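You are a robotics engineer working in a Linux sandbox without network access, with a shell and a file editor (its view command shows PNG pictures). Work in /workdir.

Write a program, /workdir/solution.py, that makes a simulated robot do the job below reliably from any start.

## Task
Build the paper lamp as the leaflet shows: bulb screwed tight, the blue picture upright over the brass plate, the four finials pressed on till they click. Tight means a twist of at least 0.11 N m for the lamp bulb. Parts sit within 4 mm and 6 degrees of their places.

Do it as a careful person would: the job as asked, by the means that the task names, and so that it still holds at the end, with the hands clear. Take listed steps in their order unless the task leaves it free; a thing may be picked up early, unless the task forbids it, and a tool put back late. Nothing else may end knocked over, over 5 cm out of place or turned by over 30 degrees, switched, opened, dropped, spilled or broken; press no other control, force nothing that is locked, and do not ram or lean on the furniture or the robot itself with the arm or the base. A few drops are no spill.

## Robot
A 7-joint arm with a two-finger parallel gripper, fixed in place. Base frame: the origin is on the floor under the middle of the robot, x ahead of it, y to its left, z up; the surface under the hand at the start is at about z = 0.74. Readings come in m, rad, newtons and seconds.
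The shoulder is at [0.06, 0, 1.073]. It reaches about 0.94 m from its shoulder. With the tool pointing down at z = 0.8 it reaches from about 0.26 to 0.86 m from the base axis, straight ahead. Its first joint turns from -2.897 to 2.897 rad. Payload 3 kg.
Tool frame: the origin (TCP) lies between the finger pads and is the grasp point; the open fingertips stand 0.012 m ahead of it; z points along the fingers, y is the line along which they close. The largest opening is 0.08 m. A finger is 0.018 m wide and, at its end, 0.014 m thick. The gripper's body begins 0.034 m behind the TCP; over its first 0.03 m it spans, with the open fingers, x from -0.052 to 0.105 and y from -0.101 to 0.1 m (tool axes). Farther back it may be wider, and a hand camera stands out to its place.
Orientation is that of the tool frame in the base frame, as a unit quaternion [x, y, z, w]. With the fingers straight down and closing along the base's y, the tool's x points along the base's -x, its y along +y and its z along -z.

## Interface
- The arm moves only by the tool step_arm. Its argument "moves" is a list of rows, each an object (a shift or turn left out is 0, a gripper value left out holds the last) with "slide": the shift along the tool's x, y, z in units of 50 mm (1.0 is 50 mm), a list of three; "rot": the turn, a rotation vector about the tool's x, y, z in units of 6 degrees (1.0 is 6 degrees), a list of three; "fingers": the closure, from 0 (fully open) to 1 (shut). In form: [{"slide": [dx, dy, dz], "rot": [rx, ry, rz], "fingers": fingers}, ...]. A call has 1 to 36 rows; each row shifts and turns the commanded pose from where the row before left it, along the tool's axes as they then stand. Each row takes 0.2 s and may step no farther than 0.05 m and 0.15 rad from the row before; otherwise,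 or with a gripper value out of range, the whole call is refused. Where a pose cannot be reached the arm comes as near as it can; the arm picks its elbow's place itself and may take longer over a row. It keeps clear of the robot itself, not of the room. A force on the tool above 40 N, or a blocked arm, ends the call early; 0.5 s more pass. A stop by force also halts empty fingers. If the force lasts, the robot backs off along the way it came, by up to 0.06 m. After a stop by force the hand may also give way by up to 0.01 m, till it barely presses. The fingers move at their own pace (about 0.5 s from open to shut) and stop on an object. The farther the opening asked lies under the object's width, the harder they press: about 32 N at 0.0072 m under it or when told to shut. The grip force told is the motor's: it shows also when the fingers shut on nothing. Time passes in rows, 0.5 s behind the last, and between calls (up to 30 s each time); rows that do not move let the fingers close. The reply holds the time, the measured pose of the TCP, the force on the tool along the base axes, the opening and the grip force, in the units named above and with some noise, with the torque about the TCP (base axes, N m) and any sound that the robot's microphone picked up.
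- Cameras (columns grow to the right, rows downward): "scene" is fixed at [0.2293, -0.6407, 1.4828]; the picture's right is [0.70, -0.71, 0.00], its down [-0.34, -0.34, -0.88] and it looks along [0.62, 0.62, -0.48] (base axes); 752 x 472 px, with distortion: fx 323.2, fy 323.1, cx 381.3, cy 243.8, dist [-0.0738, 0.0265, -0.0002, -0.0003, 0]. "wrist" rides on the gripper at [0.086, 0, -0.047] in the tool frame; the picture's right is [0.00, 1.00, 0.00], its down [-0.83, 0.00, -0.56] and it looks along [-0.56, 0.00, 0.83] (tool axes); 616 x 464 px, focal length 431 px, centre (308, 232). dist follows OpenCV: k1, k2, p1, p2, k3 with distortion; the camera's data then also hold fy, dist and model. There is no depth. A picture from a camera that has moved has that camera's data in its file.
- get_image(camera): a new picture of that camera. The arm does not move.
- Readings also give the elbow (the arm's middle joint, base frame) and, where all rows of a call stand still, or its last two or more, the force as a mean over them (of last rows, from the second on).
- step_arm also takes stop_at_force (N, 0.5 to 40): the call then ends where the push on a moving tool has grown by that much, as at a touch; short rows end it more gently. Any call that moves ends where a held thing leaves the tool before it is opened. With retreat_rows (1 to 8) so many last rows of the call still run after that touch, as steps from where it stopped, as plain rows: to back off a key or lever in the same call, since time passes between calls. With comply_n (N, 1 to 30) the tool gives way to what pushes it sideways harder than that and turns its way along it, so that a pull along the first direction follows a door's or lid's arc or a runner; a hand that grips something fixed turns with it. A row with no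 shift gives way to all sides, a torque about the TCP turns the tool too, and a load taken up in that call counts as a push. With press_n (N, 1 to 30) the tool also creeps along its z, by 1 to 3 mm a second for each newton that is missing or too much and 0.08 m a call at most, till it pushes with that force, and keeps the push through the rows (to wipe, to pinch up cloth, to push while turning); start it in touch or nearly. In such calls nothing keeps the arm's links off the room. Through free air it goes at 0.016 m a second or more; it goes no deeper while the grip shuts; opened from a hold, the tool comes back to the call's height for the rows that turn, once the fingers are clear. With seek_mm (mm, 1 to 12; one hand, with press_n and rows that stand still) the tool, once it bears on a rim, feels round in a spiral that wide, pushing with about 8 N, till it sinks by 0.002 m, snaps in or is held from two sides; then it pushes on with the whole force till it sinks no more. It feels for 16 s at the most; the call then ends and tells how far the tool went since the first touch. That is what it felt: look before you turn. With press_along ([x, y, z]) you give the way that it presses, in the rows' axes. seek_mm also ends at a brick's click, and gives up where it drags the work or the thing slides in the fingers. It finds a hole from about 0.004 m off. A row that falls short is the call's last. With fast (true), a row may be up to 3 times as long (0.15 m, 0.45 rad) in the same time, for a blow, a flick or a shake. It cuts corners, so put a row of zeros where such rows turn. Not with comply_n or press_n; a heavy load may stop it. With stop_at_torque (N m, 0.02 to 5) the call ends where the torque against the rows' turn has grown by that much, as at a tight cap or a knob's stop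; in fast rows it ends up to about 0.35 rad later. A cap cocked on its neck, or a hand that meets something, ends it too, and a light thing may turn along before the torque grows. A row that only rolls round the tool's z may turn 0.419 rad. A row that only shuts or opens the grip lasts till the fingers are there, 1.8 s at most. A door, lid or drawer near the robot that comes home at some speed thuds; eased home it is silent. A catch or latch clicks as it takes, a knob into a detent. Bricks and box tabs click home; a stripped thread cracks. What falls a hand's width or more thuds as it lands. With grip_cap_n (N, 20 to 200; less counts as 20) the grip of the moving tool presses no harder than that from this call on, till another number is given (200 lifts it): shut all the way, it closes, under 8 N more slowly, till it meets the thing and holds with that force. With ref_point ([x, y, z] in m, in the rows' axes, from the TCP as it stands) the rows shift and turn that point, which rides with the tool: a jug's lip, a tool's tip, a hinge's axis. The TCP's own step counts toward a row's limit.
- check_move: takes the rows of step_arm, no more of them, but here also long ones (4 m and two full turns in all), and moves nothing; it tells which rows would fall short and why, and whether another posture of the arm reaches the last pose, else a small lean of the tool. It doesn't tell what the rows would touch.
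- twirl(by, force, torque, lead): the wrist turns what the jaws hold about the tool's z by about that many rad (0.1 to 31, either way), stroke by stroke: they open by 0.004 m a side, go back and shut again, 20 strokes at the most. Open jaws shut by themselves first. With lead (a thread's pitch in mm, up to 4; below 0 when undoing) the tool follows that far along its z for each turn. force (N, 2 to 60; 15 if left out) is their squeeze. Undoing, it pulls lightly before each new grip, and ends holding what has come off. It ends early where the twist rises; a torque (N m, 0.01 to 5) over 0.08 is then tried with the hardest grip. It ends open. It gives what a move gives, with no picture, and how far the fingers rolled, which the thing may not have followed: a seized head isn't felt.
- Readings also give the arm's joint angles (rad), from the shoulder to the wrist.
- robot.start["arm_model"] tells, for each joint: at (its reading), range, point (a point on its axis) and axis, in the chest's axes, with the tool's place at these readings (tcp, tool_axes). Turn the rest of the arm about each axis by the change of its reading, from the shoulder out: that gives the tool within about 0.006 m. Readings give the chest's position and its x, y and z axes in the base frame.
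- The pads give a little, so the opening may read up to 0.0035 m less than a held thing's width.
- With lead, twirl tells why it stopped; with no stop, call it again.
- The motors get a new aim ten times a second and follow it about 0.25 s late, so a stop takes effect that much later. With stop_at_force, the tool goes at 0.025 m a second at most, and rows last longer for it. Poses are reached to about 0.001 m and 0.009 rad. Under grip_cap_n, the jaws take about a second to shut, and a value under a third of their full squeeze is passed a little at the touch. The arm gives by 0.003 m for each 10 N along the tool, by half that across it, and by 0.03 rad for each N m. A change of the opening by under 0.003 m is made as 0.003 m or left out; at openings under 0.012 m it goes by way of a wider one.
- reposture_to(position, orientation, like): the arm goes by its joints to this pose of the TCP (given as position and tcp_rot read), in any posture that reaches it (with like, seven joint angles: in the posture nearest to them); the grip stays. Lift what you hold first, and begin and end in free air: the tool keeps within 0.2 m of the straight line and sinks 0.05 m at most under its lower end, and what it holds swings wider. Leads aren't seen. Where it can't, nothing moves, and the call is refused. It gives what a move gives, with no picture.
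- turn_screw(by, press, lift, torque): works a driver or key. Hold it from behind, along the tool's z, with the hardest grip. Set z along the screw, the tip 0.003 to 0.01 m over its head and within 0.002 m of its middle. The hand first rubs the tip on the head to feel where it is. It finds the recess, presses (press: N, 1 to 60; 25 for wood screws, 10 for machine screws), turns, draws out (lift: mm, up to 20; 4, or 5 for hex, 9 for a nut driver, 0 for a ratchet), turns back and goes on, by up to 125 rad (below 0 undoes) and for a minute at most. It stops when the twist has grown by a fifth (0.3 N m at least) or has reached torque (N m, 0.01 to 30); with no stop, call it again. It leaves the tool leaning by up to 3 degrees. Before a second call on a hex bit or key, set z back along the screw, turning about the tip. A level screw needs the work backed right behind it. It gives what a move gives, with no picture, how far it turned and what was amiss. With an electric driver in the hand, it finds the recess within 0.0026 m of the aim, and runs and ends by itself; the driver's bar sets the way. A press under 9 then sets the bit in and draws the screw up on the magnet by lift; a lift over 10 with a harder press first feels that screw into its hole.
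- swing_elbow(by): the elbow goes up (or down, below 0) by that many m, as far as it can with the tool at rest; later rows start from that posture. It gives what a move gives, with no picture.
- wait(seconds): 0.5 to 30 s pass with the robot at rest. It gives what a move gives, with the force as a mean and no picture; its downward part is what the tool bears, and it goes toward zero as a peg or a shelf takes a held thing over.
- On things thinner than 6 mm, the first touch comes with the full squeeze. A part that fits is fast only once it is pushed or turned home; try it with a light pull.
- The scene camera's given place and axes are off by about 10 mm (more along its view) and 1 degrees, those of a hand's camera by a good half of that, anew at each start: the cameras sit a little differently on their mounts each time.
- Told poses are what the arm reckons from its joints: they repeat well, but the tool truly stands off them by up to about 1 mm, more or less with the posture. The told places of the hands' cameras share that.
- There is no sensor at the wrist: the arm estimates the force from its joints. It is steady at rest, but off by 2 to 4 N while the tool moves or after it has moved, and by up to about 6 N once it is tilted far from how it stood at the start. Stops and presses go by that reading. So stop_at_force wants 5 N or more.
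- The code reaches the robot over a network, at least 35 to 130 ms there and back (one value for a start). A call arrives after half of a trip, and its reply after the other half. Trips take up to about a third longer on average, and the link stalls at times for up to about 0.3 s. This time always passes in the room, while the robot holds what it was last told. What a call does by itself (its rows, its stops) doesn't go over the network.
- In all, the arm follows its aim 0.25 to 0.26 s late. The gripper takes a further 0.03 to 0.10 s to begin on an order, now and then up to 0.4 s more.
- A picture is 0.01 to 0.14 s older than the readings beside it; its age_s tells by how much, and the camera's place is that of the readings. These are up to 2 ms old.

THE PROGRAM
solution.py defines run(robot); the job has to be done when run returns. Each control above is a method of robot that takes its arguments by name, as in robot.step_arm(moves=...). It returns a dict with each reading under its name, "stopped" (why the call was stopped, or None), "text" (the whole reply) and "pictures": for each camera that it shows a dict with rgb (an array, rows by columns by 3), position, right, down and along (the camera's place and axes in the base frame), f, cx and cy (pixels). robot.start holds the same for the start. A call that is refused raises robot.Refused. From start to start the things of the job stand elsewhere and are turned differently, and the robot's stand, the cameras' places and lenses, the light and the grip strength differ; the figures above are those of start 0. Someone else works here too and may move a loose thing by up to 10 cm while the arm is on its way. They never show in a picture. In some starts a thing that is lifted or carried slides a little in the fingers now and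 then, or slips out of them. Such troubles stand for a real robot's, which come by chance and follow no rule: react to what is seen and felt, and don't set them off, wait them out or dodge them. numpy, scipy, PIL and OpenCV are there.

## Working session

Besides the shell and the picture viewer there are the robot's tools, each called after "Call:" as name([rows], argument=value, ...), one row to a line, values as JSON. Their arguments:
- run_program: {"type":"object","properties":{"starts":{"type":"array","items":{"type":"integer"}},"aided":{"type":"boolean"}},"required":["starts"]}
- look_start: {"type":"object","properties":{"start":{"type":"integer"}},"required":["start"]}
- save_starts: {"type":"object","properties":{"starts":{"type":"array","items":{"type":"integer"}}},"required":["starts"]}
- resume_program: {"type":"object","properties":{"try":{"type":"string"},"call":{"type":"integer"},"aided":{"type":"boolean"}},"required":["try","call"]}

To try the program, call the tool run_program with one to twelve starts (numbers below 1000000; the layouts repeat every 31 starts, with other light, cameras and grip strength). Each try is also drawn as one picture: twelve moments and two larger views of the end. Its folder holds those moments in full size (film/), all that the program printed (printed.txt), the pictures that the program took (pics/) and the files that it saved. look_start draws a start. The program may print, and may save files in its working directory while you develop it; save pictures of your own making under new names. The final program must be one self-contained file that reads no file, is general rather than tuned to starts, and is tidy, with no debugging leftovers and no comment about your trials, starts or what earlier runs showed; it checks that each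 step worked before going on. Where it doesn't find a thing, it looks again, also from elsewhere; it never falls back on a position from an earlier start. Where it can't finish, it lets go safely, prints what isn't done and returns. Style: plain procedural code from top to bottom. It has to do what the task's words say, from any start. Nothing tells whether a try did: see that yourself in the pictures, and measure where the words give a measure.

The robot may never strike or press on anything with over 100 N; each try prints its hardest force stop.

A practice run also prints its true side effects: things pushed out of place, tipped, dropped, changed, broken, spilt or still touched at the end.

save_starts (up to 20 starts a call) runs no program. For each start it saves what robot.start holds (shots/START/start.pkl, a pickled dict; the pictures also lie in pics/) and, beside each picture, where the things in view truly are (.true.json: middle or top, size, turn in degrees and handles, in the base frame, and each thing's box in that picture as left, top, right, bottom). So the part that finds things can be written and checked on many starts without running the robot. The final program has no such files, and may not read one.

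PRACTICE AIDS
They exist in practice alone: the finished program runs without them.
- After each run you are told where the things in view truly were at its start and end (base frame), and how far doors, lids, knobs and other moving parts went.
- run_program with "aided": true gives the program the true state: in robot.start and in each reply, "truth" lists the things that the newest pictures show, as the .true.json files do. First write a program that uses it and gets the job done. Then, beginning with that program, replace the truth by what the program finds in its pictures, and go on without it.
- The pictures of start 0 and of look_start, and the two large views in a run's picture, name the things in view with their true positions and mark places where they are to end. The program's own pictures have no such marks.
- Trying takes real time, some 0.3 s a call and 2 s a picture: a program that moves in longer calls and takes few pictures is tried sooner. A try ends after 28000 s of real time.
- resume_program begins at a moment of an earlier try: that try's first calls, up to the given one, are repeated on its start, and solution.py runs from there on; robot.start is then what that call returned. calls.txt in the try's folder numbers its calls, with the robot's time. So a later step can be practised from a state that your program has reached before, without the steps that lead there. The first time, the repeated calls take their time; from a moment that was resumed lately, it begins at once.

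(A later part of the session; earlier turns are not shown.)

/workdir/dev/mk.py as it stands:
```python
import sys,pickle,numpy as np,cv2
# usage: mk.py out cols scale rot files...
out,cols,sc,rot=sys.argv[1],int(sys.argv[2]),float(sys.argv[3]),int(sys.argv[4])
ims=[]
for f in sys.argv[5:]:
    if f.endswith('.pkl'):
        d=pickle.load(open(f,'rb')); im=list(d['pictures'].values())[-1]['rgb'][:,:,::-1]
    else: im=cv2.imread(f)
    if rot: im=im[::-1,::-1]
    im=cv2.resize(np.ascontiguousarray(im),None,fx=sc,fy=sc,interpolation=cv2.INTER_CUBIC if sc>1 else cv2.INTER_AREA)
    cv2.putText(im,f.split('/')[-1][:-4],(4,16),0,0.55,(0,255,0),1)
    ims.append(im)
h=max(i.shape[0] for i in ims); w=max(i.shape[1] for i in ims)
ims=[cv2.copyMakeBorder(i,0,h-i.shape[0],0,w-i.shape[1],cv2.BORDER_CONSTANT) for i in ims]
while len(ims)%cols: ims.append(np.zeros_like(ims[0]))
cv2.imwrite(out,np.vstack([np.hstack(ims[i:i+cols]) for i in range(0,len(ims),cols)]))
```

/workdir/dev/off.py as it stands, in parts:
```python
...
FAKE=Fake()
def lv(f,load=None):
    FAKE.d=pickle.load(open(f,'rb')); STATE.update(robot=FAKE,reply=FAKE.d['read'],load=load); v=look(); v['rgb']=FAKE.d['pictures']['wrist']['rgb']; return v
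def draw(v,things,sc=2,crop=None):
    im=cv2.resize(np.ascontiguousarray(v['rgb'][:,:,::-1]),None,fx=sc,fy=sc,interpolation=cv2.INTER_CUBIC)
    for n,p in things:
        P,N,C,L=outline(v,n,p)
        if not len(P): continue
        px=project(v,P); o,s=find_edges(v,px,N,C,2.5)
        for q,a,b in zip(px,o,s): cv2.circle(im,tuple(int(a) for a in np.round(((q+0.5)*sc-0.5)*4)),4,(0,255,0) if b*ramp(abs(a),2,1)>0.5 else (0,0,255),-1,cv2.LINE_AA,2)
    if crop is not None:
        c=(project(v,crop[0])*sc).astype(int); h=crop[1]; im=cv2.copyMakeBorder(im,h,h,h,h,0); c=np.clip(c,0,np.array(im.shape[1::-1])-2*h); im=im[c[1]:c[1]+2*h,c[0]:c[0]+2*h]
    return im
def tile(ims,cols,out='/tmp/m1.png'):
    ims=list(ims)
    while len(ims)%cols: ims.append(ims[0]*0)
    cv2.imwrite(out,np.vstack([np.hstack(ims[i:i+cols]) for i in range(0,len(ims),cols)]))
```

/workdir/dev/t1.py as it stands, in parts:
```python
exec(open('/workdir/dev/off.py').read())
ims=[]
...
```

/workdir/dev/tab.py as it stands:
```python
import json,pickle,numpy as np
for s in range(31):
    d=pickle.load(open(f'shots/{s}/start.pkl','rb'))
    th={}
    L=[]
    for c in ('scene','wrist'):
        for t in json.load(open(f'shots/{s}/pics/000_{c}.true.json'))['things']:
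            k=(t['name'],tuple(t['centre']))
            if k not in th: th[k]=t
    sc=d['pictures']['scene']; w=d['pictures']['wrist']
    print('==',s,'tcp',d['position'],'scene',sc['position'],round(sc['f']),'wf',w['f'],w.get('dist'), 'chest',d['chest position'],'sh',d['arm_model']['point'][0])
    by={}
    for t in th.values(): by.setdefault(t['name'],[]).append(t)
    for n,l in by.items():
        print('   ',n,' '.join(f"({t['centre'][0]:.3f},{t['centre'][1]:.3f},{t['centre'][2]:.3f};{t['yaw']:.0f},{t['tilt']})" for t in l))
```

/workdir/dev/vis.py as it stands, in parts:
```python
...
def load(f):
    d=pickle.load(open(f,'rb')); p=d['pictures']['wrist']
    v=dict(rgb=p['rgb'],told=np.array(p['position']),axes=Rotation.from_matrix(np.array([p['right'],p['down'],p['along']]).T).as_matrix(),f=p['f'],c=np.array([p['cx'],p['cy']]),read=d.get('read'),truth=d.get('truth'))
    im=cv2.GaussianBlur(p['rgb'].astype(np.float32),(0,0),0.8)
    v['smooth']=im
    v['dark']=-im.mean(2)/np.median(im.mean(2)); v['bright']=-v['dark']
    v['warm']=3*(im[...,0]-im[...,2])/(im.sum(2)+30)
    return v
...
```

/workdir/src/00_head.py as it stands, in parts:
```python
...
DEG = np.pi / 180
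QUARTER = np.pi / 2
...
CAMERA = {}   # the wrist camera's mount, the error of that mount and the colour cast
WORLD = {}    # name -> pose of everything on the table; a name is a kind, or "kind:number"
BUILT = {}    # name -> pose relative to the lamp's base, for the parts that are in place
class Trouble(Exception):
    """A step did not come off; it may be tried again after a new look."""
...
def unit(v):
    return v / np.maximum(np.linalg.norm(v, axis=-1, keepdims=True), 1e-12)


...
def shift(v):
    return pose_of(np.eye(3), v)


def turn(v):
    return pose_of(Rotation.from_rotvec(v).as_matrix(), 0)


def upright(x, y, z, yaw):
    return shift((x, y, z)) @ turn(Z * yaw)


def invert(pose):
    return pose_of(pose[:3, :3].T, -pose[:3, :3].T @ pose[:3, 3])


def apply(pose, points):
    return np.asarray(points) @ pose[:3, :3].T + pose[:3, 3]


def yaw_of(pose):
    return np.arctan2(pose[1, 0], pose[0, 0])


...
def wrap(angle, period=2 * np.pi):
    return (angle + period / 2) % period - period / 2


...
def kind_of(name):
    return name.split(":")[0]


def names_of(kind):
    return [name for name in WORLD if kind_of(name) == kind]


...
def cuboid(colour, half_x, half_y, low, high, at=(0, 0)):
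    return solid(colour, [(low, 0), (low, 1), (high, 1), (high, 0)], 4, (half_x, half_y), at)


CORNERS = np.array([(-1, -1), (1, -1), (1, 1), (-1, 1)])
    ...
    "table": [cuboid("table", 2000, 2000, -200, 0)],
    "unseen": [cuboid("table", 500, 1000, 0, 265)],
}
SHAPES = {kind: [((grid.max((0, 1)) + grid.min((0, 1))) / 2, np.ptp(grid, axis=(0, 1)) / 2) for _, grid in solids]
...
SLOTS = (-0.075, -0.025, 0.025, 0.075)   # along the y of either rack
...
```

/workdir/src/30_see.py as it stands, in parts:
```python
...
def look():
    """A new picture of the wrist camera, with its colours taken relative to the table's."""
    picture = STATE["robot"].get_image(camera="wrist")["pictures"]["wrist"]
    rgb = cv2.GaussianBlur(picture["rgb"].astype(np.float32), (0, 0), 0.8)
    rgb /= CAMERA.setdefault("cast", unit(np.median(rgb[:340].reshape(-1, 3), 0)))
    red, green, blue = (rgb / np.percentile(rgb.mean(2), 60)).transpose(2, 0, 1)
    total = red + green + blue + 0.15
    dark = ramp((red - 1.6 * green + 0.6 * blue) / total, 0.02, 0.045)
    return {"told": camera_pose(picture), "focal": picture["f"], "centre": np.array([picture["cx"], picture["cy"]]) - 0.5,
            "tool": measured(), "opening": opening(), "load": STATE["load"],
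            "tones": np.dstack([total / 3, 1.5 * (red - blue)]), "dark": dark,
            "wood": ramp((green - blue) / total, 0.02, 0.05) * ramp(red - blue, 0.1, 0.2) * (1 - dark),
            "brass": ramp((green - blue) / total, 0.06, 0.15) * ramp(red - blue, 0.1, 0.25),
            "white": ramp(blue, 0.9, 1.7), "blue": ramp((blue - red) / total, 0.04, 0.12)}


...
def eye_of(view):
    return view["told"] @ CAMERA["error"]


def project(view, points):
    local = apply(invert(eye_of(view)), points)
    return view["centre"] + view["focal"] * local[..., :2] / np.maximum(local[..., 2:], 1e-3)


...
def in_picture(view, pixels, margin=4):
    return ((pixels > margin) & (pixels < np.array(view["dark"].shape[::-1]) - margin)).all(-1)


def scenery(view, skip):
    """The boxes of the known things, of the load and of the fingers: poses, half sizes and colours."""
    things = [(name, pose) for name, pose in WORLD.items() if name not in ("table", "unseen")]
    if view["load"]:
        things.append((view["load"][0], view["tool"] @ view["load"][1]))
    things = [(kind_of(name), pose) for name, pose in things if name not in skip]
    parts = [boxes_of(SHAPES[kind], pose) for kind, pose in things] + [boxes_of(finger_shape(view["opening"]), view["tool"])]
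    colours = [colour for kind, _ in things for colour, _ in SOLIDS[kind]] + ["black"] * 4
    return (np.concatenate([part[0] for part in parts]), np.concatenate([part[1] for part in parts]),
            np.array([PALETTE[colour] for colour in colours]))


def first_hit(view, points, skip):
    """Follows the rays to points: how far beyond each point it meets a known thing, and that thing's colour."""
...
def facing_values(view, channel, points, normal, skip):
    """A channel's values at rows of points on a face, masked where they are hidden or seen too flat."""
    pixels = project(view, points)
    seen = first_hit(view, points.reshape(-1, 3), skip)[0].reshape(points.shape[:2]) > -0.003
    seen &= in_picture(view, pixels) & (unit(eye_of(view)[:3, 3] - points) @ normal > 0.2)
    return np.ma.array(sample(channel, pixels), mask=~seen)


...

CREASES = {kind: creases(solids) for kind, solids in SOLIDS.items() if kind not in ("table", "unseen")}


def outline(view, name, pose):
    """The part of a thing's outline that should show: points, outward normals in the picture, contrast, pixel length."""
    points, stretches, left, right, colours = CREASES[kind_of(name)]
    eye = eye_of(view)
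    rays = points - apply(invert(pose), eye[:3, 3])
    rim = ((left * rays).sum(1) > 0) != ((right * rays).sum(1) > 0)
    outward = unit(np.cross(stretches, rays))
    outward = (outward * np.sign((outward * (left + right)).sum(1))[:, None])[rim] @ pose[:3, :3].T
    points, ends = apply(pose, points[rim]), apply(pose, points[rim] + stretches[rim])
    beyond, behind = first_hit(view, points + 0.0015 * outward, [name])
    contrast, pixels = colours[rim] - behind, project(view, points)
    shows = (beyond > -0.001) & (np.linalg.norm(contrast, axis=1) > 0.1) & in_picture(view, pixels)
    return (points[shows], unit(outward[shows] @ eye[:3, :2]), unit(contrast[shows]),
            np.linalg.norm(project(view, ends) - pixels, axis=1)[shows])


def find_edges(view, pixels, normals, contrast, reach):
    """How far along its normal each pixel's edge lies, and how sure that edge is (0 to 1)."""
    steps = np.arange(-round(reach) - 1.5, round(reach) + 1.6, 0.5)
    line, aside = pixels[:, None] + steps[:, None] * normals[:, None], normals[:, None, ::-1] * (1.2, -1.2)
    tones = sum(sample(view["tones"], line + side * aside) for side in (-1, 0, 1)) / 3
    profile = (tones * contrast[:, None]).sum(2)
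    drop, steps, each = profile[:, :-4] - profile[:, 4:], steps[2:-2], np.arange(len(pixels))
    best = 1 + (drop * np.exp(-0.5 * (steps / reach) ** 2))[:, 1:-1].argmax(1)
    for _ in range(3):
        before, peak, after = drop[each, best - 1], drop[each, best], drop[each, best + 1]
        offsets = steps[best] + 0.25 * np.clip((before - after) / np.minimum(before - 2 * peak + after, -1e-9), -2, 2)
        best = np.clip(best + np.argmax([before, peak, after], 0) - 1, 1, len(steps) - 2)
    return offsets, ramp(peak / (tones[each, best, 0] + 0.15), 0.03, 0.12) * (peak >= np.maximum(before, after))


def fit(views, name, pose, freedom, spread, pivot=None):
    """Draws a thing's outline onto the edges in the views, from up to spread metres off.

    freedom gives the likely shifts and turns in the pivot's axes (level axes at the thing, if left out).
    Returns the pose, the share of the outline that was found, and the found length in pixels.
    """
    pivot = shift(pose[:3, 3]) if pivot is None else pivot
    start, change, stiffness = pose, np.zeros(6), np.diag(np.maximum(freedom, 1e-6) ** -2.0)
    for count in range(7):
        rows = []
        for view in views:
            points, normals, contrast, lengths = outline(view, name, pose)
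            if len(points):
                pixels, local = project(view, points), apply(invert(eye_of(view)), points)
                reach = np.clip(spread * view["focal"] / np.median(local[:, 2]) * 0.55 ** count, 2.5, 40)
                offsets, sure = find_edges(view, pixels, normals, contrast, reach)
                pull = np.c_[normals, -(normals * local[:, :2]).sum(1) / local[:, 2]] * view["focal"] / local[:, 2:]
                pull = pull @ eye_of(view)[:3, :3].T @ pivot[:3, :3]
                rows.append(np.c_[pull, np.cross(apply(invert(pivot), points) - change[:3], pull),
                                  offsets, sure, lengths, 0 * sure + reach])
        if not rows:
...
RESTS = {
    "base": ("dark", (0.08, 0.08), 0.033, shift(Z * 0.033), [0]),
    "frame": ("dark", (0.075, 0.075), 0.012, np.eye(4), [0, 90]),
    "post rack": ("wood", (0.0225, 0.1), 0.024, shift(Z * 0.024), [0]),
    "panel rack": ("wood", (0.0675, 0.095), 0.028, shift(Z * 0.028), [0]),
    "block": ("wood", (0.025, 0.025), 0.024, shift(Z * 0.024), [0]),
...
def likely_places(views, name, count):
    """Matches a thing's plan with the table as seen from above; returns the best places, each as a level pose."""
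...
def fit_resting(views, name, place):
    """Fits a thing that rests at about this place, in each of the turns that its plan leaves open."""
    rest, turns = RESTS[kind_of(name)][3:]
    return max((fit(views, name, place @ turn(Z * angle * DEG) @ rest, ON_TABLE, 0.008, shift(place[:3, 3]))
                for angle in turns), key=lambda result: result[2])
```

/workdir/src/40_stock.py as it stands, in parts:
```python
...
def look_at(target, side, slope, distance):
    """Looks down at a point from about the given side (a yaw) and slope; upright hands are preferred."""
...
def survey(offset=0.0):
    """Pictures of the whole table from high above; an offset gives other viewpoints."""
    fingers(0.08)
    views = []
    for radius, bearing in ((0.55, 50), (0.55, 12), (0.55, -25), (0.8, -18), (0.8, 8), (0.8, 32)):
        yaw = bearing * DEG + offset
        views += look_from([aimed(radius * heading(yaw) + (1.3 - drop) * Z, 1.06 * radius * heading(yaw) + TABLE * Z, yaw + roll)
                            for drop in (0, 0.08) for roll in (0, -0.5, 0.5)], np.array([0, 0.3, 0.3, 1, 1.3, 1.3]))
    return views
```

Call:
run_program(starts=[101,108], aided=true)

```text
start 101: the program ran to its end; ended at 45 s after 29 calls; force stops 0; side effects: none; picture: runs/014_start101/film.png
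truly, at the start (base frame, m): paper lamp base middle [0.542, 0.212, 0.767], turned 77.0 degrees; lamp post middle [0.65, 0.515, 0.847], turned 0.0 degrees; lamp post middle [0.65, 0.465, 0.847], turned -90.0 degrees; lamp post middle [0.65, 0.415, 0.847], turned 90.0 degrees; lamp post middle [0.65, 0.365, 0.847], turned 180.0 degrees; white lattice panel middle [0.663, -0.12, 0.825], turned -90.0 degrees; white lattice panel middle [0.613, -0.12, 0.825], turned -90.0 degrees; white lattice panel middle [0.567, -0.12, 0.825], turned -90.0 degrees; blue picture panel middle [0.513, -0.12, 0.825], turned -90.0 degrees; lamp top frame middle [0.516, 0.529, 0.769], turned 124.0 degrees; lamp bulb middle [0.4, 0.061, 0.755], turned -16.0 degrees; brass finial middle [0.513, -0.006, 0.749], turned 104.0 degrees; brass finial middle [0.554, 0.377, 0.749], turned 139.0 degrees; brass finial middle [0.699, 0.353, 0.749], turned -171.0 degrees; brass finial middle [0.702, 0.028, 0.749], turned -99.0 degrees
truly, at the end (base frame, m): paper lamp base middle [0.542, 0.212, 0.767], turned 77.0 degrees; lamp post middle [0.65, 0.515, 0.847], turned 0.0 degrees; lamp post middle [0.65, 0.465, 0.847], turned -90.0 degrees; lamp post middle [0.65, 0.415, 0.847], turned 90.0 degrees; lamp post middle [0.65, 0.365, 0.847], turned 180.0 degrees; white lattice panel middle [0.663, -0.12, 0.825], turned -90.0 degrees; white lattice panel middle [0.613, -0.12, 0.825], turned -90.0 degrees; white lattice panel middle [0.567, -0.12, 0.825], turned -90.0 degrees; blue picture panel middle [0.513, -0.12, 0.825], turned -90.0 degrees; lamp top frame middle [0.516, 0.529, 0.769], turned 124.0 degrees; lamp bulb middle [0.4, 0.061, 0.755], turned -16.0 degrees; brass finial middle [0.513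, -0.006, 0.749], turned 104.0 degrees; brass finial middle [0.554, 0.377, 0.749], turned 139.0 degrees; brass finial middle [0.699, 0.353, 0.749], turned -171.0 degrees; brass finial middle [0.702, 0.028, 0.749], turned -99.0 degrees; paper lamp leaflet middle [0.902, 0.293, 0.873], turned -93.0 degrees
6
11111
110.0 45.1

start 108: the program ran to its end; ended at 46 s after 29 calls; force stops 0; side effects: none; picture: runs/014_start108/film.png
truly, at the start (base frame, m): paper lamp base middle [0.65, 0.153, 0.767], turned 4.0 degrees; lamp post middle [0.7, 0.515, 0.847], turned 0.0 degrees; lamp post middle [0.7, 0.465, 0.847], turned -90.0 degrees; lamp post middle [0.7, 0.415, 0.847], turned 90.0 degrees; lamp post middle [0.7, 0.365, 0.847], turned 180.0 degrees; white lattice panel middle [0.713, -0.12, 0.825], turned -90.0 degrees; white lattice panel middle [0.663, -0.12, 0.825], turned -90.0 degrees; white lattice panel middle [0.617, -0.12, 0.825], turned -90.0 degrees; blue picture panel middle [0.563, -0.12, 0.825], turned -90.0 degrees; lamp top frame middle [0.565, 0.459, 0.769], turned -77.0 degrees; lamp bulb middle [0.777, -0.027, 0.755], turned -107.0 degrees; brass finial middle [0.576, -0.029, 0.749], turned -157.0 degrees; brass finial middle [0.774, 0.333, 0.749], turned 172.0 degrees; brass finial middle [0.505, 0.163, 0.749], turned -30.0 degrees; brass finial middle [0.498, 0.095, 0.749], turned -119.0 degrees
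truly, at the end (base frame, m): paper lamp base middle [0.65, 0.153, 0.767], turned 4.0 degrees; lamp post middle [0.7, 0.515, 0.847], turned 0.0 degrees; lamp post middle [0.7, 0.465, 0.847], turned -90.0 degrees; lamp post middle [0.7, 0.415, 0.847], turned 90.0 degrees; lamp post middle [0.7, 0.365, 0.847], turned 180.0 degrees; white lattice panel middle [0.713, -0.12, 0.825], turned -90.0 degrees; white lattice panel middle [0.663, -0.12, 0.825], turned -90.0 degrees; white lattice panel middle [0.617, -0.12, 0.825], turned -90.0 degrees; blue picture panel middle [0.563, -0.12, 0.825], turned -90.0 degrees; lamp top frame middle [0.565, 0.459, 0.769], turned -77.0 degrees; brass finial middle [0.576, -0.029, 0.749], turned -157.0 degrees; brass finial middle [0.774, 0.333, 0.749], turned 172.0 degrees; brass finial middle [0.505, 0.163, 0.749], turned -30.0 degrees; brass finial middle [0.498, 0.095, 0.749], turned -119.0 degrees
6
11111
110.0 46.0
```

```bash
cd /workdir && python3 dev/mk.py /tmp/m1.png 5 0.62 0 runs/014_start108/{s?,b?,p?}.pkl
```

```text
(no output)
```

View /tmp/m1.png

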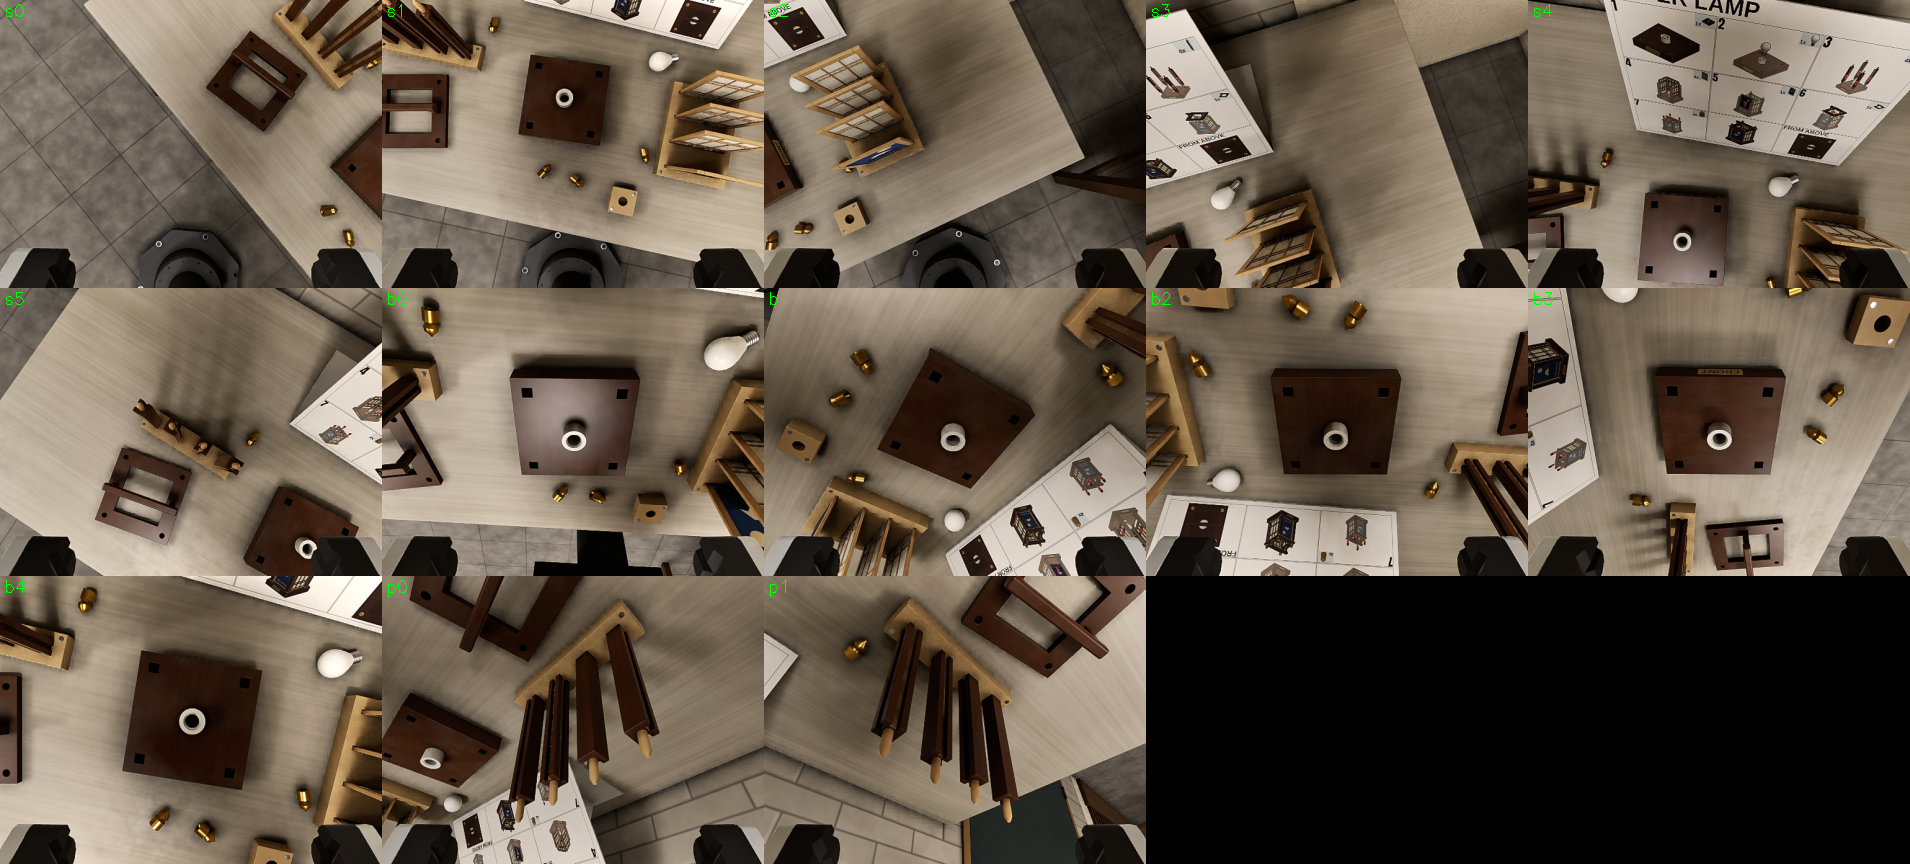

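```bash
cd /workdir && python3 dev/tab.py | grep '^==' | cut -c1-90; ls runs/014_start101/film | head -20
```

```text
== 0 tcp [0.4342, 0.2168, 1.0124] scene [ 0.2293 -0.6407  1.4828] 323 wf 431.4 None chest 
== 1 tcp [0.3358, 0.4479, 1.0831] scene [0.3971 0.6407 1.3185] 316 wf 431.4 None chest [0.
== 2 tcp [0.41, 0.155, 1.0762] scene [0.4013 0.6423 1.4771] 342 wf 431.4 None chest [0.000
== 3 tcp [0.447, 0.0714, 1.0189] scene [0.4007 0.6425 1.4768] 384 wf 431.4 None chest [-0.
== 4 tcp [0.3939, 0.3982, 1.0193] scene [ 0.4082 -0.4911  1.3209] 398 wf 431.4 None chest 
== 5 tcp [0.4712, 0.1166, 1.0524] scene [0.4102 0.6471 1.4792] 289 wf 431.4 None chest [0.
== 6 tcp [0.3971, 0.1044, 1.0831] scene [ 0.0494 -0.6365  1.4832] 276 wf 431.4 None chest 
== 7 tcp [0.2012, 0.3425, 1.0392] scene [0.4015 0.6395 1.3192] 360 wf 431.4 None chest [-0
== 8 tcp [0.3662, 0.3178, 1.0726] scene [0.4083 0.5    1.4774] 291 wf 431.4 None chest [0.
== 9 tcp [0.4802, 0.2876, 1.1] scene [ 0.2243 -0.6383  1.4815] 357 wf 431.4 None chest [-0
== 10 tcp [0.4483, -0.1002, 1.008] scene [0.4025 0.6413 1.4779] 323 wf 431.4 None chest [-
== 11 tcp [0.3722, 0.3116, 1.0102] scene [ 0.2262 -0.4885  1.4826] 328 wf 431.4 None chest
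== 12 tcp [0.3909, -0.1492, 1.0451] scene [0.3986 0.6391 1.3197] 377 wf 431.4 None chest [
== 13 tcp [0.4687, -0.039, 1.0625] scene [ 0.4047 -0.4909  1.3189] 322 wf 431.4 None chest
== 14 tcp [0.5104, -0.1002, 1.03] scene [0.3971 0.6439 1.4764] 318 wf 431.4 None chest [-0
== 15 tcp [0.4726, 0.0833, 1.0489] scene [0.3992 0.6398 1.3189] 370 wf 431.4 None chest [-
== 16 tcp [0.4119, 0.1001, 1.0542] scene [0.4042 0.6406 1.319 ] 345 wf 431.4 None chest [0
== 17 tcp [0.5044, -0.0252, 1.0058] scene [0.3975 0.642  1.4775] 375 wf 431.4 None chest [
== 18 tcp [0.2455, 0.4785, 1.0628] scene [0.396  0.6379 1.3072] 381 wf 431.4 None chest [0
== 19 tcp [0.4631, -0.2312, 1.0141] scene [0.4107 0.6448 1.4807] 276 wf 431.4 None chest [
== 20 tcp [0.3995, 0.0954, 1.1107] scene [0.4045 0.6418 1.4782] 377 wf 431.4 None chest [0
== 21 tcp [0.4017, 0.0931, 1.0138] scene [0.4078 0.6447 1.4782] 395 wf 431.4 None chest [0
== 22 tcp [0.5312, 0.0219, 1.0676] scene [0.4003 0.6387 1.3201] 362 wf 431.4 None chest [0
== 23 tcp [0.4551, 0.2755, 1.0915] scene [0.4018 0.6411 1.4779] 361 wf 431.4 None chest [-
== 24 tcp [0.2519, 0.4692, 1.0663] scene [0.3989 0.6409 1.3159] 363 wf 431.4 None chest [0
== 25 tcp [0.4547, 0.1107, 1.0573] scene [0.4073 0.6433 1.3186] 331 wf 431.4 None chest [-
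== 26 tcp [0.4663, -0.1338, 1.0556] scene [0.4102 0.6444 1.4804] 317 wf 431.4 None chest [
== 27 tcp [0.4843, -0.1514, 1.0446] scene [0.4002 0.4916 1.4775] 357 wf 431.4 None chest [
== 28 tcp [0.433, 0.1751, 1.0629] scene [0.403  0.6406 1.3186] 380 wf 431.4 None chest [-0
== 29 tcp [0.4815, -0.1506, 1.0971] scene [0.3976 0.4924 1.4772] 298 wf 431.4 None chest [
== 30 tcp [0.4384, 0.2076, 1.0782] scene [ 0.4053 -0.4909  1.4792] 416 wf 431.4 None chest
00_0s.png
01_6s.png
02_6s.png
03_12s.png
04_23s.png
05_29s.png
06_29s.png
07_34s.png
08_34s.png
09_42s.png
10_42s.png
11_45s.png
```

View /workdir/runs/014_start101/film.png

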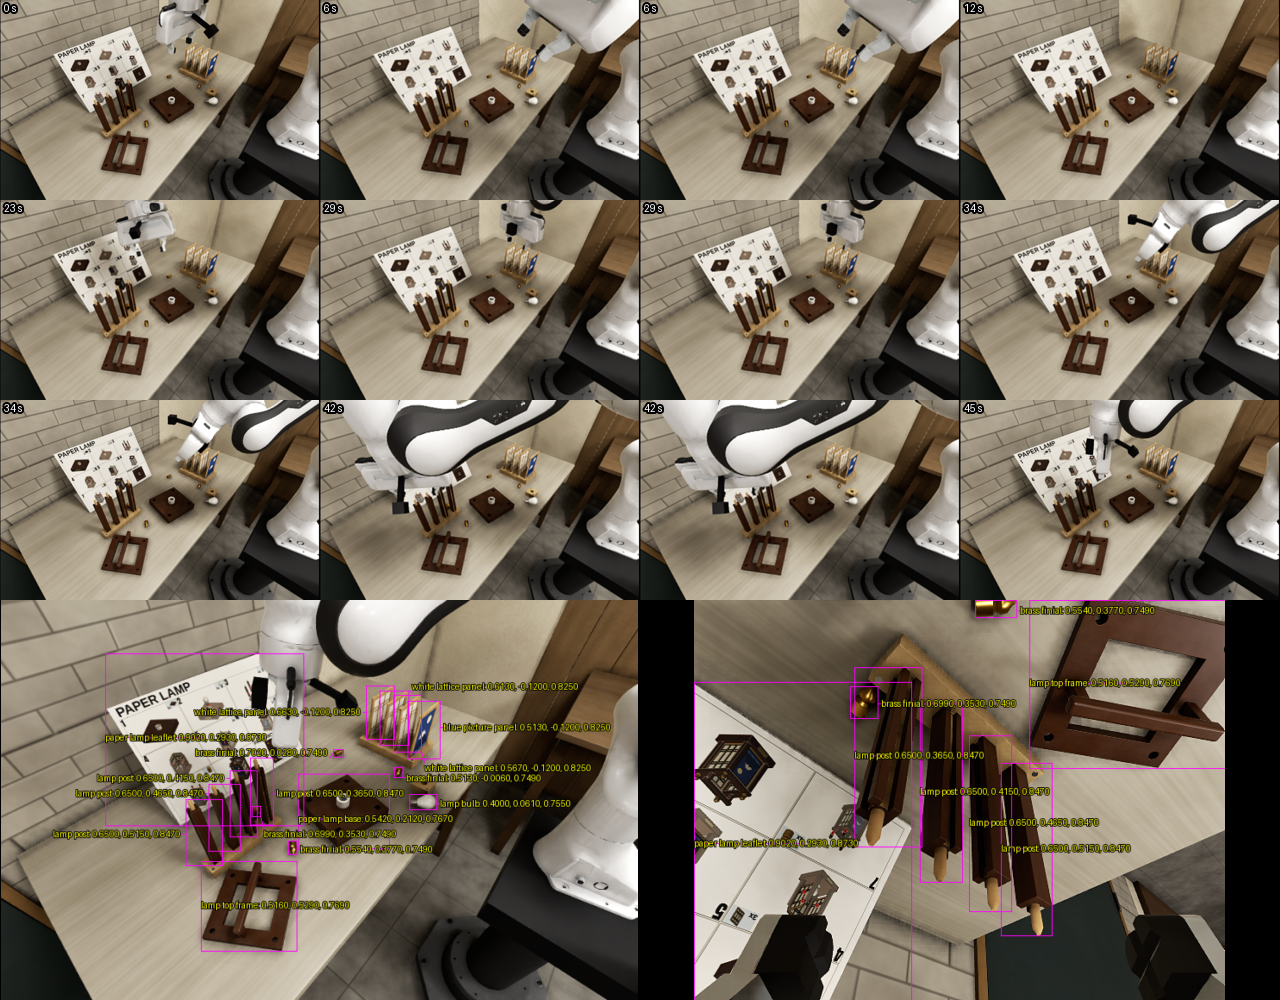

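```bash
cd /workdir && python3 - <<'EOF'
import re
s=open('src/00_head.py').read()
s=s.replace('''    "unseen": [cuboid("table", 500, 1000, 0, 265)],
''','''    "unseen": [cuboid("table", 500, 1000, 0, 265)],     # stands for all things until they have been seen
    "lamp": [cuboid("table", 75, 75, 0, 220)],          # stands for the finished lamp when planning ahead
    "scene camera": [cuboid("table", 50, 50, -50, 50)],
''')
open('src/00_head.py','w').write(s)
s=open('src/30_see.py').read()
s=s.replace('''if name not in ("table", "unseen")]''','''if kind_of(name) in CREASES]''')
s=s.replace('''if kind not in ("table", "unseen")}''','''if solids[0][0] != "table"}''')
s=s.replace("np.percentile(rgb.mean(2), 60)","np.percentile(rgb.mean(2), 65)")
old=s[s.index("def outline("):s.index("def find_edges(")]
new='''def outline(view, name, pose):
    """The part of a thing's outline that should show: points, outward normals in the picture, contrast, pixel length."""
    points, stretches, left, right, colours = CREASES[kind_of(name)]
    eye = eye_of(view)
    rays = points - apply(invert(pose), eye[:3, 3])
    rim = ((left * rays).sum(1) > 0) != ((right * rays).sum(1) > 0)
    outward = unit(np.cross(stretches, rays))
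    outward = (outward * np.sign((outward * (left + right)).sum(1))[:, None])[rim] @ pose[:3, :3].T
    points, ends = apply(pose, points[rim]), apply(pose, points[rim] + stretches[rim])
    beyond, behind = first_hit(view, points + 0.0015 * outward, [name])
    contrast, pixels = colours[rim] - behind, project(view, points)
    shows = (beyond > -0.001) & (np.linalg.norm(contrast, axis=1) > 0.1) & in_picture(view, pixels)
    lengths = np.linalg.norm(project(view, ends) - pixels, axis=1)
    return np.c_[points, unit(outward @ eye[:3, :2]), unit(contrast), lengths][shows]


'''
s=s.replace(old,new)
s=s.replace('''            points, normals, contrast, lengths = outline(view, name, pose)
''','''            marks = np.vstack([outline(view, part, pose @ seat) for part, seat in parts.items()])
            points, normals, contrast, lengths = np.split(marks, [3, 5, 7], 1)
''')
s=s.replace('''    start, change, stiffness =''','''    parts = {name: np.eye(4), **(BUILT if name == "base" else {})}
    start, change, stiffness =''')
open('src/30_see.py','w').write(s)
s=open('dev/off.py').read()
s=s.replace("P,N,C,L=outline(v,n,p)","P,N,C,L=np.split(outline(v,n,p),[3,5,7],1)")
open('dev/off.py','w').write(s)
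s=open('src/40_stock.py').read()
s=s.replace("((0.55, 50), (0.55, 12), (0.55, -25), (0.8, -18), (0.8, 8), (0.8, 32))","((0.58, 12), (0.6, -22), (0.8, -14), (0.8, 9), (0.8, 31), (0.62, 42))")
s+='''

def set_lamp(pose):
    WORLD.update({name: pose @ seat for name, seat in BUILT.items()}, base=pose)


def search(name, views):
    """Looks for a thing on the table in the views and enters it in the world. Tells whether it was found."""
    for place in likely_places(views, name, 6):
        pose, share, length = fit_resting(views, name, place)
        if share > 0.6 and length > 60:
            WORLD[name] = pose
            return True
    return False


def calibrate(views):
    """Finds the base and, by seeing it from all round, the error of the camera's mount. Returns the new views."""
    places = likely_places(views, "base", 1)
    if not places:
        raise Trouble("the base is not to be seen")
    base = places[0] @ RESTS["base"][3]
    sides = [(yaw_of(base) + side * QUARTER, 56 * DEG) for side in range(4)] + [(np.arctan2(base[1, 3], base[0, 3]), 88 * DEG)]
    views = [view for side, slope in sides for view in look_at(base[:3, 3], side, slope, 0.38)]
    marks, sightings = np.c_[0.08 * CORNERS, np.zeros(4)], []
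    for view in views:
        for place in likely_places([view], "base", 1):
            start = upright(*place[:2, 3], base[2, 3], yaw_of(base) + wrap(yaw_of(place) - yaw_of(base), QUARTER))
            pose, share, length = fit([view], "base", start, (0.02, 0.02, 0.02, 0.03, 0.03, 0.1), 0.012)
            if share > 0.6 and length > 500:
                sightings.append((view, project(view, apply(pose, marks))))

    def misfit(guess):
        CAMERA["error"] = shift(guess[:3]) @ turn(guess[3:6])
        misses = [project(view, apply(upright(*guess[6:]), marks)) - pixels for view, pixels in sightings]
        return np.r_[guess[:3] / 0.02, guess[3:6] / 0.04, (guess[8] - base[2, 3]) / 0.001, np.ravel(misses)]

    result = least_squares(misfit, np.r_[np.zeros(6), base[:3, 3], yaw_of(base)], x_scale=0.01)
    if len(sightings) < 4 or np.abs(misfit(result.x)[7:]).max() > 2.5:
        CAMERA["error"] = np.eye(4)
        raise Trouble("the views of the base do not agree")
    WORLD["base"] = upright(*result.x[6:8], base[2, 3], result.x[9])
    return views


def face_points(pose, across, up):
    """A grid of points on the plane y = 0 of a pose."""
    xs, zs = np.meshgrid(across, up)
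    return apply(pose, np.dstack([xs, 0 * xs, zs]))


def colour_share(views, colour, name, face, across, up):
    """How much of a patch on a face (which looks along -y) has a colour; nan if the views do not show it."""
    values = np.ma.concatenate([facing_values(view, view[colour], face_points(face, across, up), -face[:3, 1], [name])
                                for view in views])
    return values.mean() if values.count() > 0.4 * len(across) * len(up) else np.nan


def plate_shares(views):
    return np.array([colour_share(views, "wood", "base", WORLD["base"] @ turn(Z * side * QUARTER) @ shift(-Y * 0.08),
                                  np.linspace(-0.025, 0.025, 20), np.linspace(-0.02, -0.01, 5)) for side in range(4)])


def blue_shares(views, names):
    return np.array([np.fmax(*(colour_share(views, "blue", name, WORLD[name] @ turn(Z * side), np.linspace(-0.04, 0.04, 12),
                                            np.linspace(0.09, 0.14, 8)) for side in (0, np.pi))) for name in names])


def stripes(views, name):
    """For the four faces of a post: how strongly each is striped lengthwise; nan if the views do not show it."""
    strengths = np.full(4, np.nan)
    for side in range(4):
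        face = WORLD[name] @ turn(Z * side * QUARTER) @ shift(-Y * 0.01)
        points = face_points(face, np.linspace(-0.006, 0.006, 13), np.linspace(0.04, 0.15, 50))
        for view in views:
            rows = np.ma.compress_rows(facing_values(view, view["tones"][..., 0].copy(), points, -face[:3, 1], [name]))
            if len(rows) > 15:
                profile = rows.mean(0)
                strengths[side] = np.fmax(strengths[side], np.ptp(profile) / profile.mean())
    return strengths
'''
open('src/40_stock.py','w').write(s)
EOF
cat > dev/t2.py <<'EOF'
exec(open('/workdir/dev/off.py').read())
import json
np.set_printoptions(precision=2)
def tr(d):
    s=int(d.split('start')[1])%31; T={}
    for c in('scene','wrist'):
        for t in json.load(open(f'shots/{s}/pics/000_{c}.true.json'))['things']: T[tuple(t['centre'])]=t
    return list(T.values())
_ls=least_squares
def least_squares(f,*a,**k):
    r=_ls(f,*a,**k); print('  n',(len(r.fun)-7)//8,'max %.2f rms %.2f'%(np.abs(r.fun[7:]).max(),r.fun[7:].std()),r.x[:3]*1000,r.x[3:6]/DEG,'dz %.1f'%((r.x[8]-0.773)*1000)); return r
for d in sorted(glob.glob('runs/00[78]_*')+glob.glob('runs/014_*')):
    CAMERA.clear(); WORLD.clear(); CAMERA['error']=np.eye(4); T=tr(d)
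    lv(d+'/s1.pkl'); V=[lv(f) for f in sorted(glob.glob(d+'/s?.pkl'))]; B=[lv(f) for f in sorted(glob.glob(d+'/b?.pkl'))]
    if len(B)<4: B.append(V[1])
    P=[lv(f) for f in sorted(glob.glob(d+'/p?.pkl'))]
    q=list(B); look_at=lambda *a:[q.pop()] if q else []
    print(d)
    try: calibrate(V)
    except Trouble as t: print(t); continue
    pickle.dump(CAMERA['error'],open(d+'/err.pk','wb'))
    t=[t for t in T if 'base' in t['name']][0]
    print('  base err',(WORLD['base'][:3,3]-t['centre'])[:2]*1000,'side',round(wrap(t['yaw']*DEG-yaw_of(WORLD['base']))/QUARTER,2)%4,plate_shares(B+V))
    print('  ',[(n,search(n,V+B)) for n in ('leaflet','frame','post rack','panel rack','block')])
    if 'post rack' in WORLD:
        R=WORLD['post rack']; R=upright(*R[:3,3],wrap(yaw_of(R),np.pi))
        for i,s in enumerate(SLOTS): WORLD['post:%d'%i]=R@shift(Y*s)
        for i in range(4): WORLD['post:%d'%i]=fit(P,'post:%d'%i,WORLD['post:%d'%i],(0.002,0.002,0.0005,0.01,0.01,0.03),0.003)[0]
        print('  ',*[np.roll(stripes(P,'post:%d'%i),-k) for i,k in enumerate((2,1,3,0))])
    if 'panel rack' in WORLD:
        for i,s in enumerate(SLOTS): WORLD['panel:%d'%i]=WORLD['panel rack']@shift((0,s,-0.022))
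        print('   blue',blue_shares(V,names_of('panel')))
EOF
python3 dev/t2.py
```

```text
runs/007_start52
  n 3 max 5.01 rms 1.57 [ 4.38 -1.85 -7.12] [-1.15 -0.72  0.81] dz -0.0
the views of the base do not agree
runs/008_start33
  n 4 max 0.42 rms 0.18 [-4.53 -5.51  3.08] [-0.29 -0.3  -0.49] dz 0.5
  base err [0.19 0.92] side 0.99 [ nan 0.84 0.   0.01]
   [('leaflet', False), ('frame', True), ('post rack', False), ('panel rack', False), ('block', True)]
runs/008_start34
  n 4 max 0.32 rms 0.14 [-2.56  4.42  3.53] [0.15 0.37 0.42] dz 0.2
  base err [ 0.09 -1.49] side 2.0 [ nan 0.   1.   0.15]
   [('leaflet', True), ('frame', True), ('post rack', True), ('panel rack', True), ('block', True)]
   [0.04 1.12  nan  nan] [ nan 1.16 0.99 0.12] [0.11 0.74  nan  nan] [0.08  nan  nan 0.06]
   blue [ 0. nan nan nan]
runs/008_start37
  n 4 max 0.41 rms 0.19 [ 3.1  -0.94 -1.56] [-0.39 -0.02 -0.02] dz 0.3
  base err [-0.74 -0.21] side 3.0 [0.07  nan 0.   1.  ]
   [('leaflet', False), ('frame', True), ('post rack', False), ('panel rack', False), ('block', True)]
runs/008_start38
  n 2 max 3.74 rms 1.77 [ 6.72 10.18 -5.42] [ 2.08 -0.41 -0.89] dz -0.0
the views of the base do not agree
runs/008_start39
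  n 4 max 0.47 rms 0.20 [-0.85  2.89  9.2 ] [ 0.01 -0.14 -0.18] dz 0.3
  base err [-0.23 -0.27] side 0.0 [ nan 0.01 0.02 0.02]
   [('leaflet', True), ('frame', True), ('post rack', True), ('panel rack', True), ('block', True)]
   [0.53 0.94  nan  nan] [ nan 0.35 1.14 0.15] [1.05 1.3   nan  nan] [1.9   nan  nan 1.13]
   blue [ nan  nan 0.   0.75]
runs/008_start45
  n 4 max 0.44 rms 0.18 [-3.43  0.15  7.61] [ 0.2  -0.07 -0.02] dz -0.1
  base err [-0.8   1.01] side 2.0 [ nan 0.   1.   0.01]
   [('leaflet', False), ('frame', True), ('post rack', True), ('panel rack', False), ('block', True)]
   [0.06 1.26  nan  nan] [ nan 1.28 1.02 0.13] [0.07 0.63  nan  nan] [0.1   nan  nan 0.08]
runs/008_start48
  n 4 max 9.50 rms 2.61 [-12.56  -4.15  11.67] [-0.65  1.77 -1.9 ] dz -1.8
the views of the base do not agree
runs/008_start49
  n 4 max 0.61 rms 0.25 [ 0.22 -6.05 11.17] [-0.77 -0.57  0.52] dz -0.2
  base err [ 0.13 -1.18] side 1.0 [ nan 1.   0.04 0.01]
   [('leaflet', True), ('frame', True), ('post rack', False), ('panel rack', False), ('block', True)]
runs/008_start58
  n 3 max 0.23 rms 0.11 [ 0.2   1.92 -2.02] [-0.54 -0.12 -0.02] dz -0.0
the views of the base do not agree
runs/008_start62
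  n 4 max 0.18 rms 0.09 [ 1.3   3.77 -6.25] [-0.09  0.32 -0.02] dz -0.0
  base err [-0.33 -0.28] side 1.01 [ 0. nan  0.  0.]
   [('leaflet', False), ('frame', True), ('post rack', True), ('panel rack', False), ('block', True)]
   [0.04 1.07  nan  nan] [ nan 1.32 0.91 0.31] [0.09 0.67  nan  nan] [0.06  nan  nan 0.06]
runs/014_start101
  n 5 max 8.87 rms 2.37 [-9.01 -2.78  5.22] [-0.67  0.38 -0.54] dz -2.5
the views of the base do not agree
runs/014_start108
  n 5 max 1.80 rms 0.56 [-1.11  0.05  8.81] [ 0.2   0.17 -0.36] dz 0.4
  base err [-0.4   0.46] side 0.0 [0.92 0.   0.   0.  ]
   [('leaflet', True), ('frame', True), ('post rack', True), ('panel rack', False), ('block', True)]
   [0.05 1.34 1.61  nan] [ nan 1.27 1.17 0.12] [0.12 0.66  nan 0.04] [0.09  nan 1.52 0.06]
```

```bash
cd /workdir && cat > dev/t3.py <<'EOF'
exec(open('/workdir/dev/off.py').read())
np.set_printoptions(precision=2)
ims=[]
_fit=fit
def fit(views,*a,**k):
    r=_fit(views,*a,**k); print('   ',r[0][:3,3]*1000,Rotation.from_matrix(r[0][:3,:3]).as_euler('ZYX',degrees=True),'%.2f %d'%r[1:],views[0]['age']); ims.append(draw(views[0],[('base',r[0])],1,(r[0][:3,3],190))); return r
_ls=least_squares
def least_squares(f,*a,**k):
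    r=_ls(f,*a,**k); print(np.abs(r.fun[7:]).reshape(-1,8).max(1)); return r
_lv=lv
def lv(f):
    v=_lv(f); v['age']=FAKE.d['pictures']['wrist'].get('age_s'); return v
for d in ['runs/007_start52','runs/008_start38','runs/008_start48','runs/014_start101','runs/014_start108']:
    CAMERA.clear(); WORLD.clear(); CAMERA['error']=np.eye(4)
    lv(d+'/s1.pkl'); V=[lv(f) for f in sorted(glob.glob(d+'/s?.pkl'))]; B=[lv(f) for f in sorted(glob.glob(d+'/b?.pkl'))]
    q=list(B); look_at=lambda *a:[q.pop(0)] if q else []
    print(d)
    try: calibrate(V)
    except Trouble as t: print(t); continue
tile(ims[:20],5)
EOF
python3 dev/t3.py
```

```text
runs/007_start52
    [835.29 -25.53 764.45] [77.7  -0.44  0.01] 0.87 1182 0.047
    [835.33 -33.31 777.53] [79.38  5.35  1.79] 0.59 601 0.026
    [829.61 -25.65 762.28] [77.44  0.15  0.18] 0.94 932 0.025
    [832.02 -22.51 771.12] [77.03 -3.68  0.85] 0.67 675 0.052
[2.67 2.02 5.01]
the views of the base do not agree
runs/008_start38
    [644.86  41.89 787.09] [ 1.62 -3.22 -5.02] 0.51 731 0.018
    [653.9   40.94 778.05] [ 2.78 -0.33 -0.19] 0.50 510 0.023
    [654.68  37.59 767.51] [ 2.6  -0.36 -0.66] 0.85 835 0.033
    [642.76  36.01 773.38] [ 3.73 -2.42 -4.01] 0.75 750 0.043
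[3.57 3.74]
the views of the base do not agree
runs/008_start48
    [771.   192.57 779.29] [12.01  0.33  0.08] 0.99 1422 0.024
    [775.36 181.92 795.9 ] [11.45 -0.35 -3.62] 0.63 680 0.016
    [765.09 197.92 777.49] [11.83 -0.09 -0.28] 1.00 1019 0.046
    [770.48 200.36 777.98] [11.99  0.2   0.01] 0.97 996 0.024
[3.06 9.5  3.36 3.02]
the views of the base do not agree
runs/014_start101
    [550.34 226.24 788.81] [76.92 -2.3  -0.05] 0.69 737 0.03
    [541.34 218.71 769.57] [77.02 -0.17  0.11] 1.00 1000 0.031
    [535.63 212.91 769.67] [76.99  0.11 -0.11] 0.88 873 0.049
    [541.63 207.08 769.77] [76.99  0.04 -0.28] 0.70 692 0.055
    [546.6  208.79 771.47] [77.01 -0.08 -0.09] 0.81 918 0.037
[8.87 4.42 1.62 2.3  1.97]
the views of the base do not agree
runs/014_start108
    [653.97 152.94 782.65] [ 3.68  0.28 -0.34] 0.80 818 0.103
    [647.07 157.13 781.41] [ 3.82  0.03 -0.36] 0.85 871 0.09
    [646.08 153.17 780.96] [ 3.75  0.04 -0.23] 1.00 1018 0.109
    [650.09 149.94 781.16] [3.76 0.08 0.14] 0.89 910 0.095
    [648.83 153.81 782.16] [3.84 0.36 0.18] 0.94 1100 0.109
[1.8  0.98 0.62 0.4  0.82]
```

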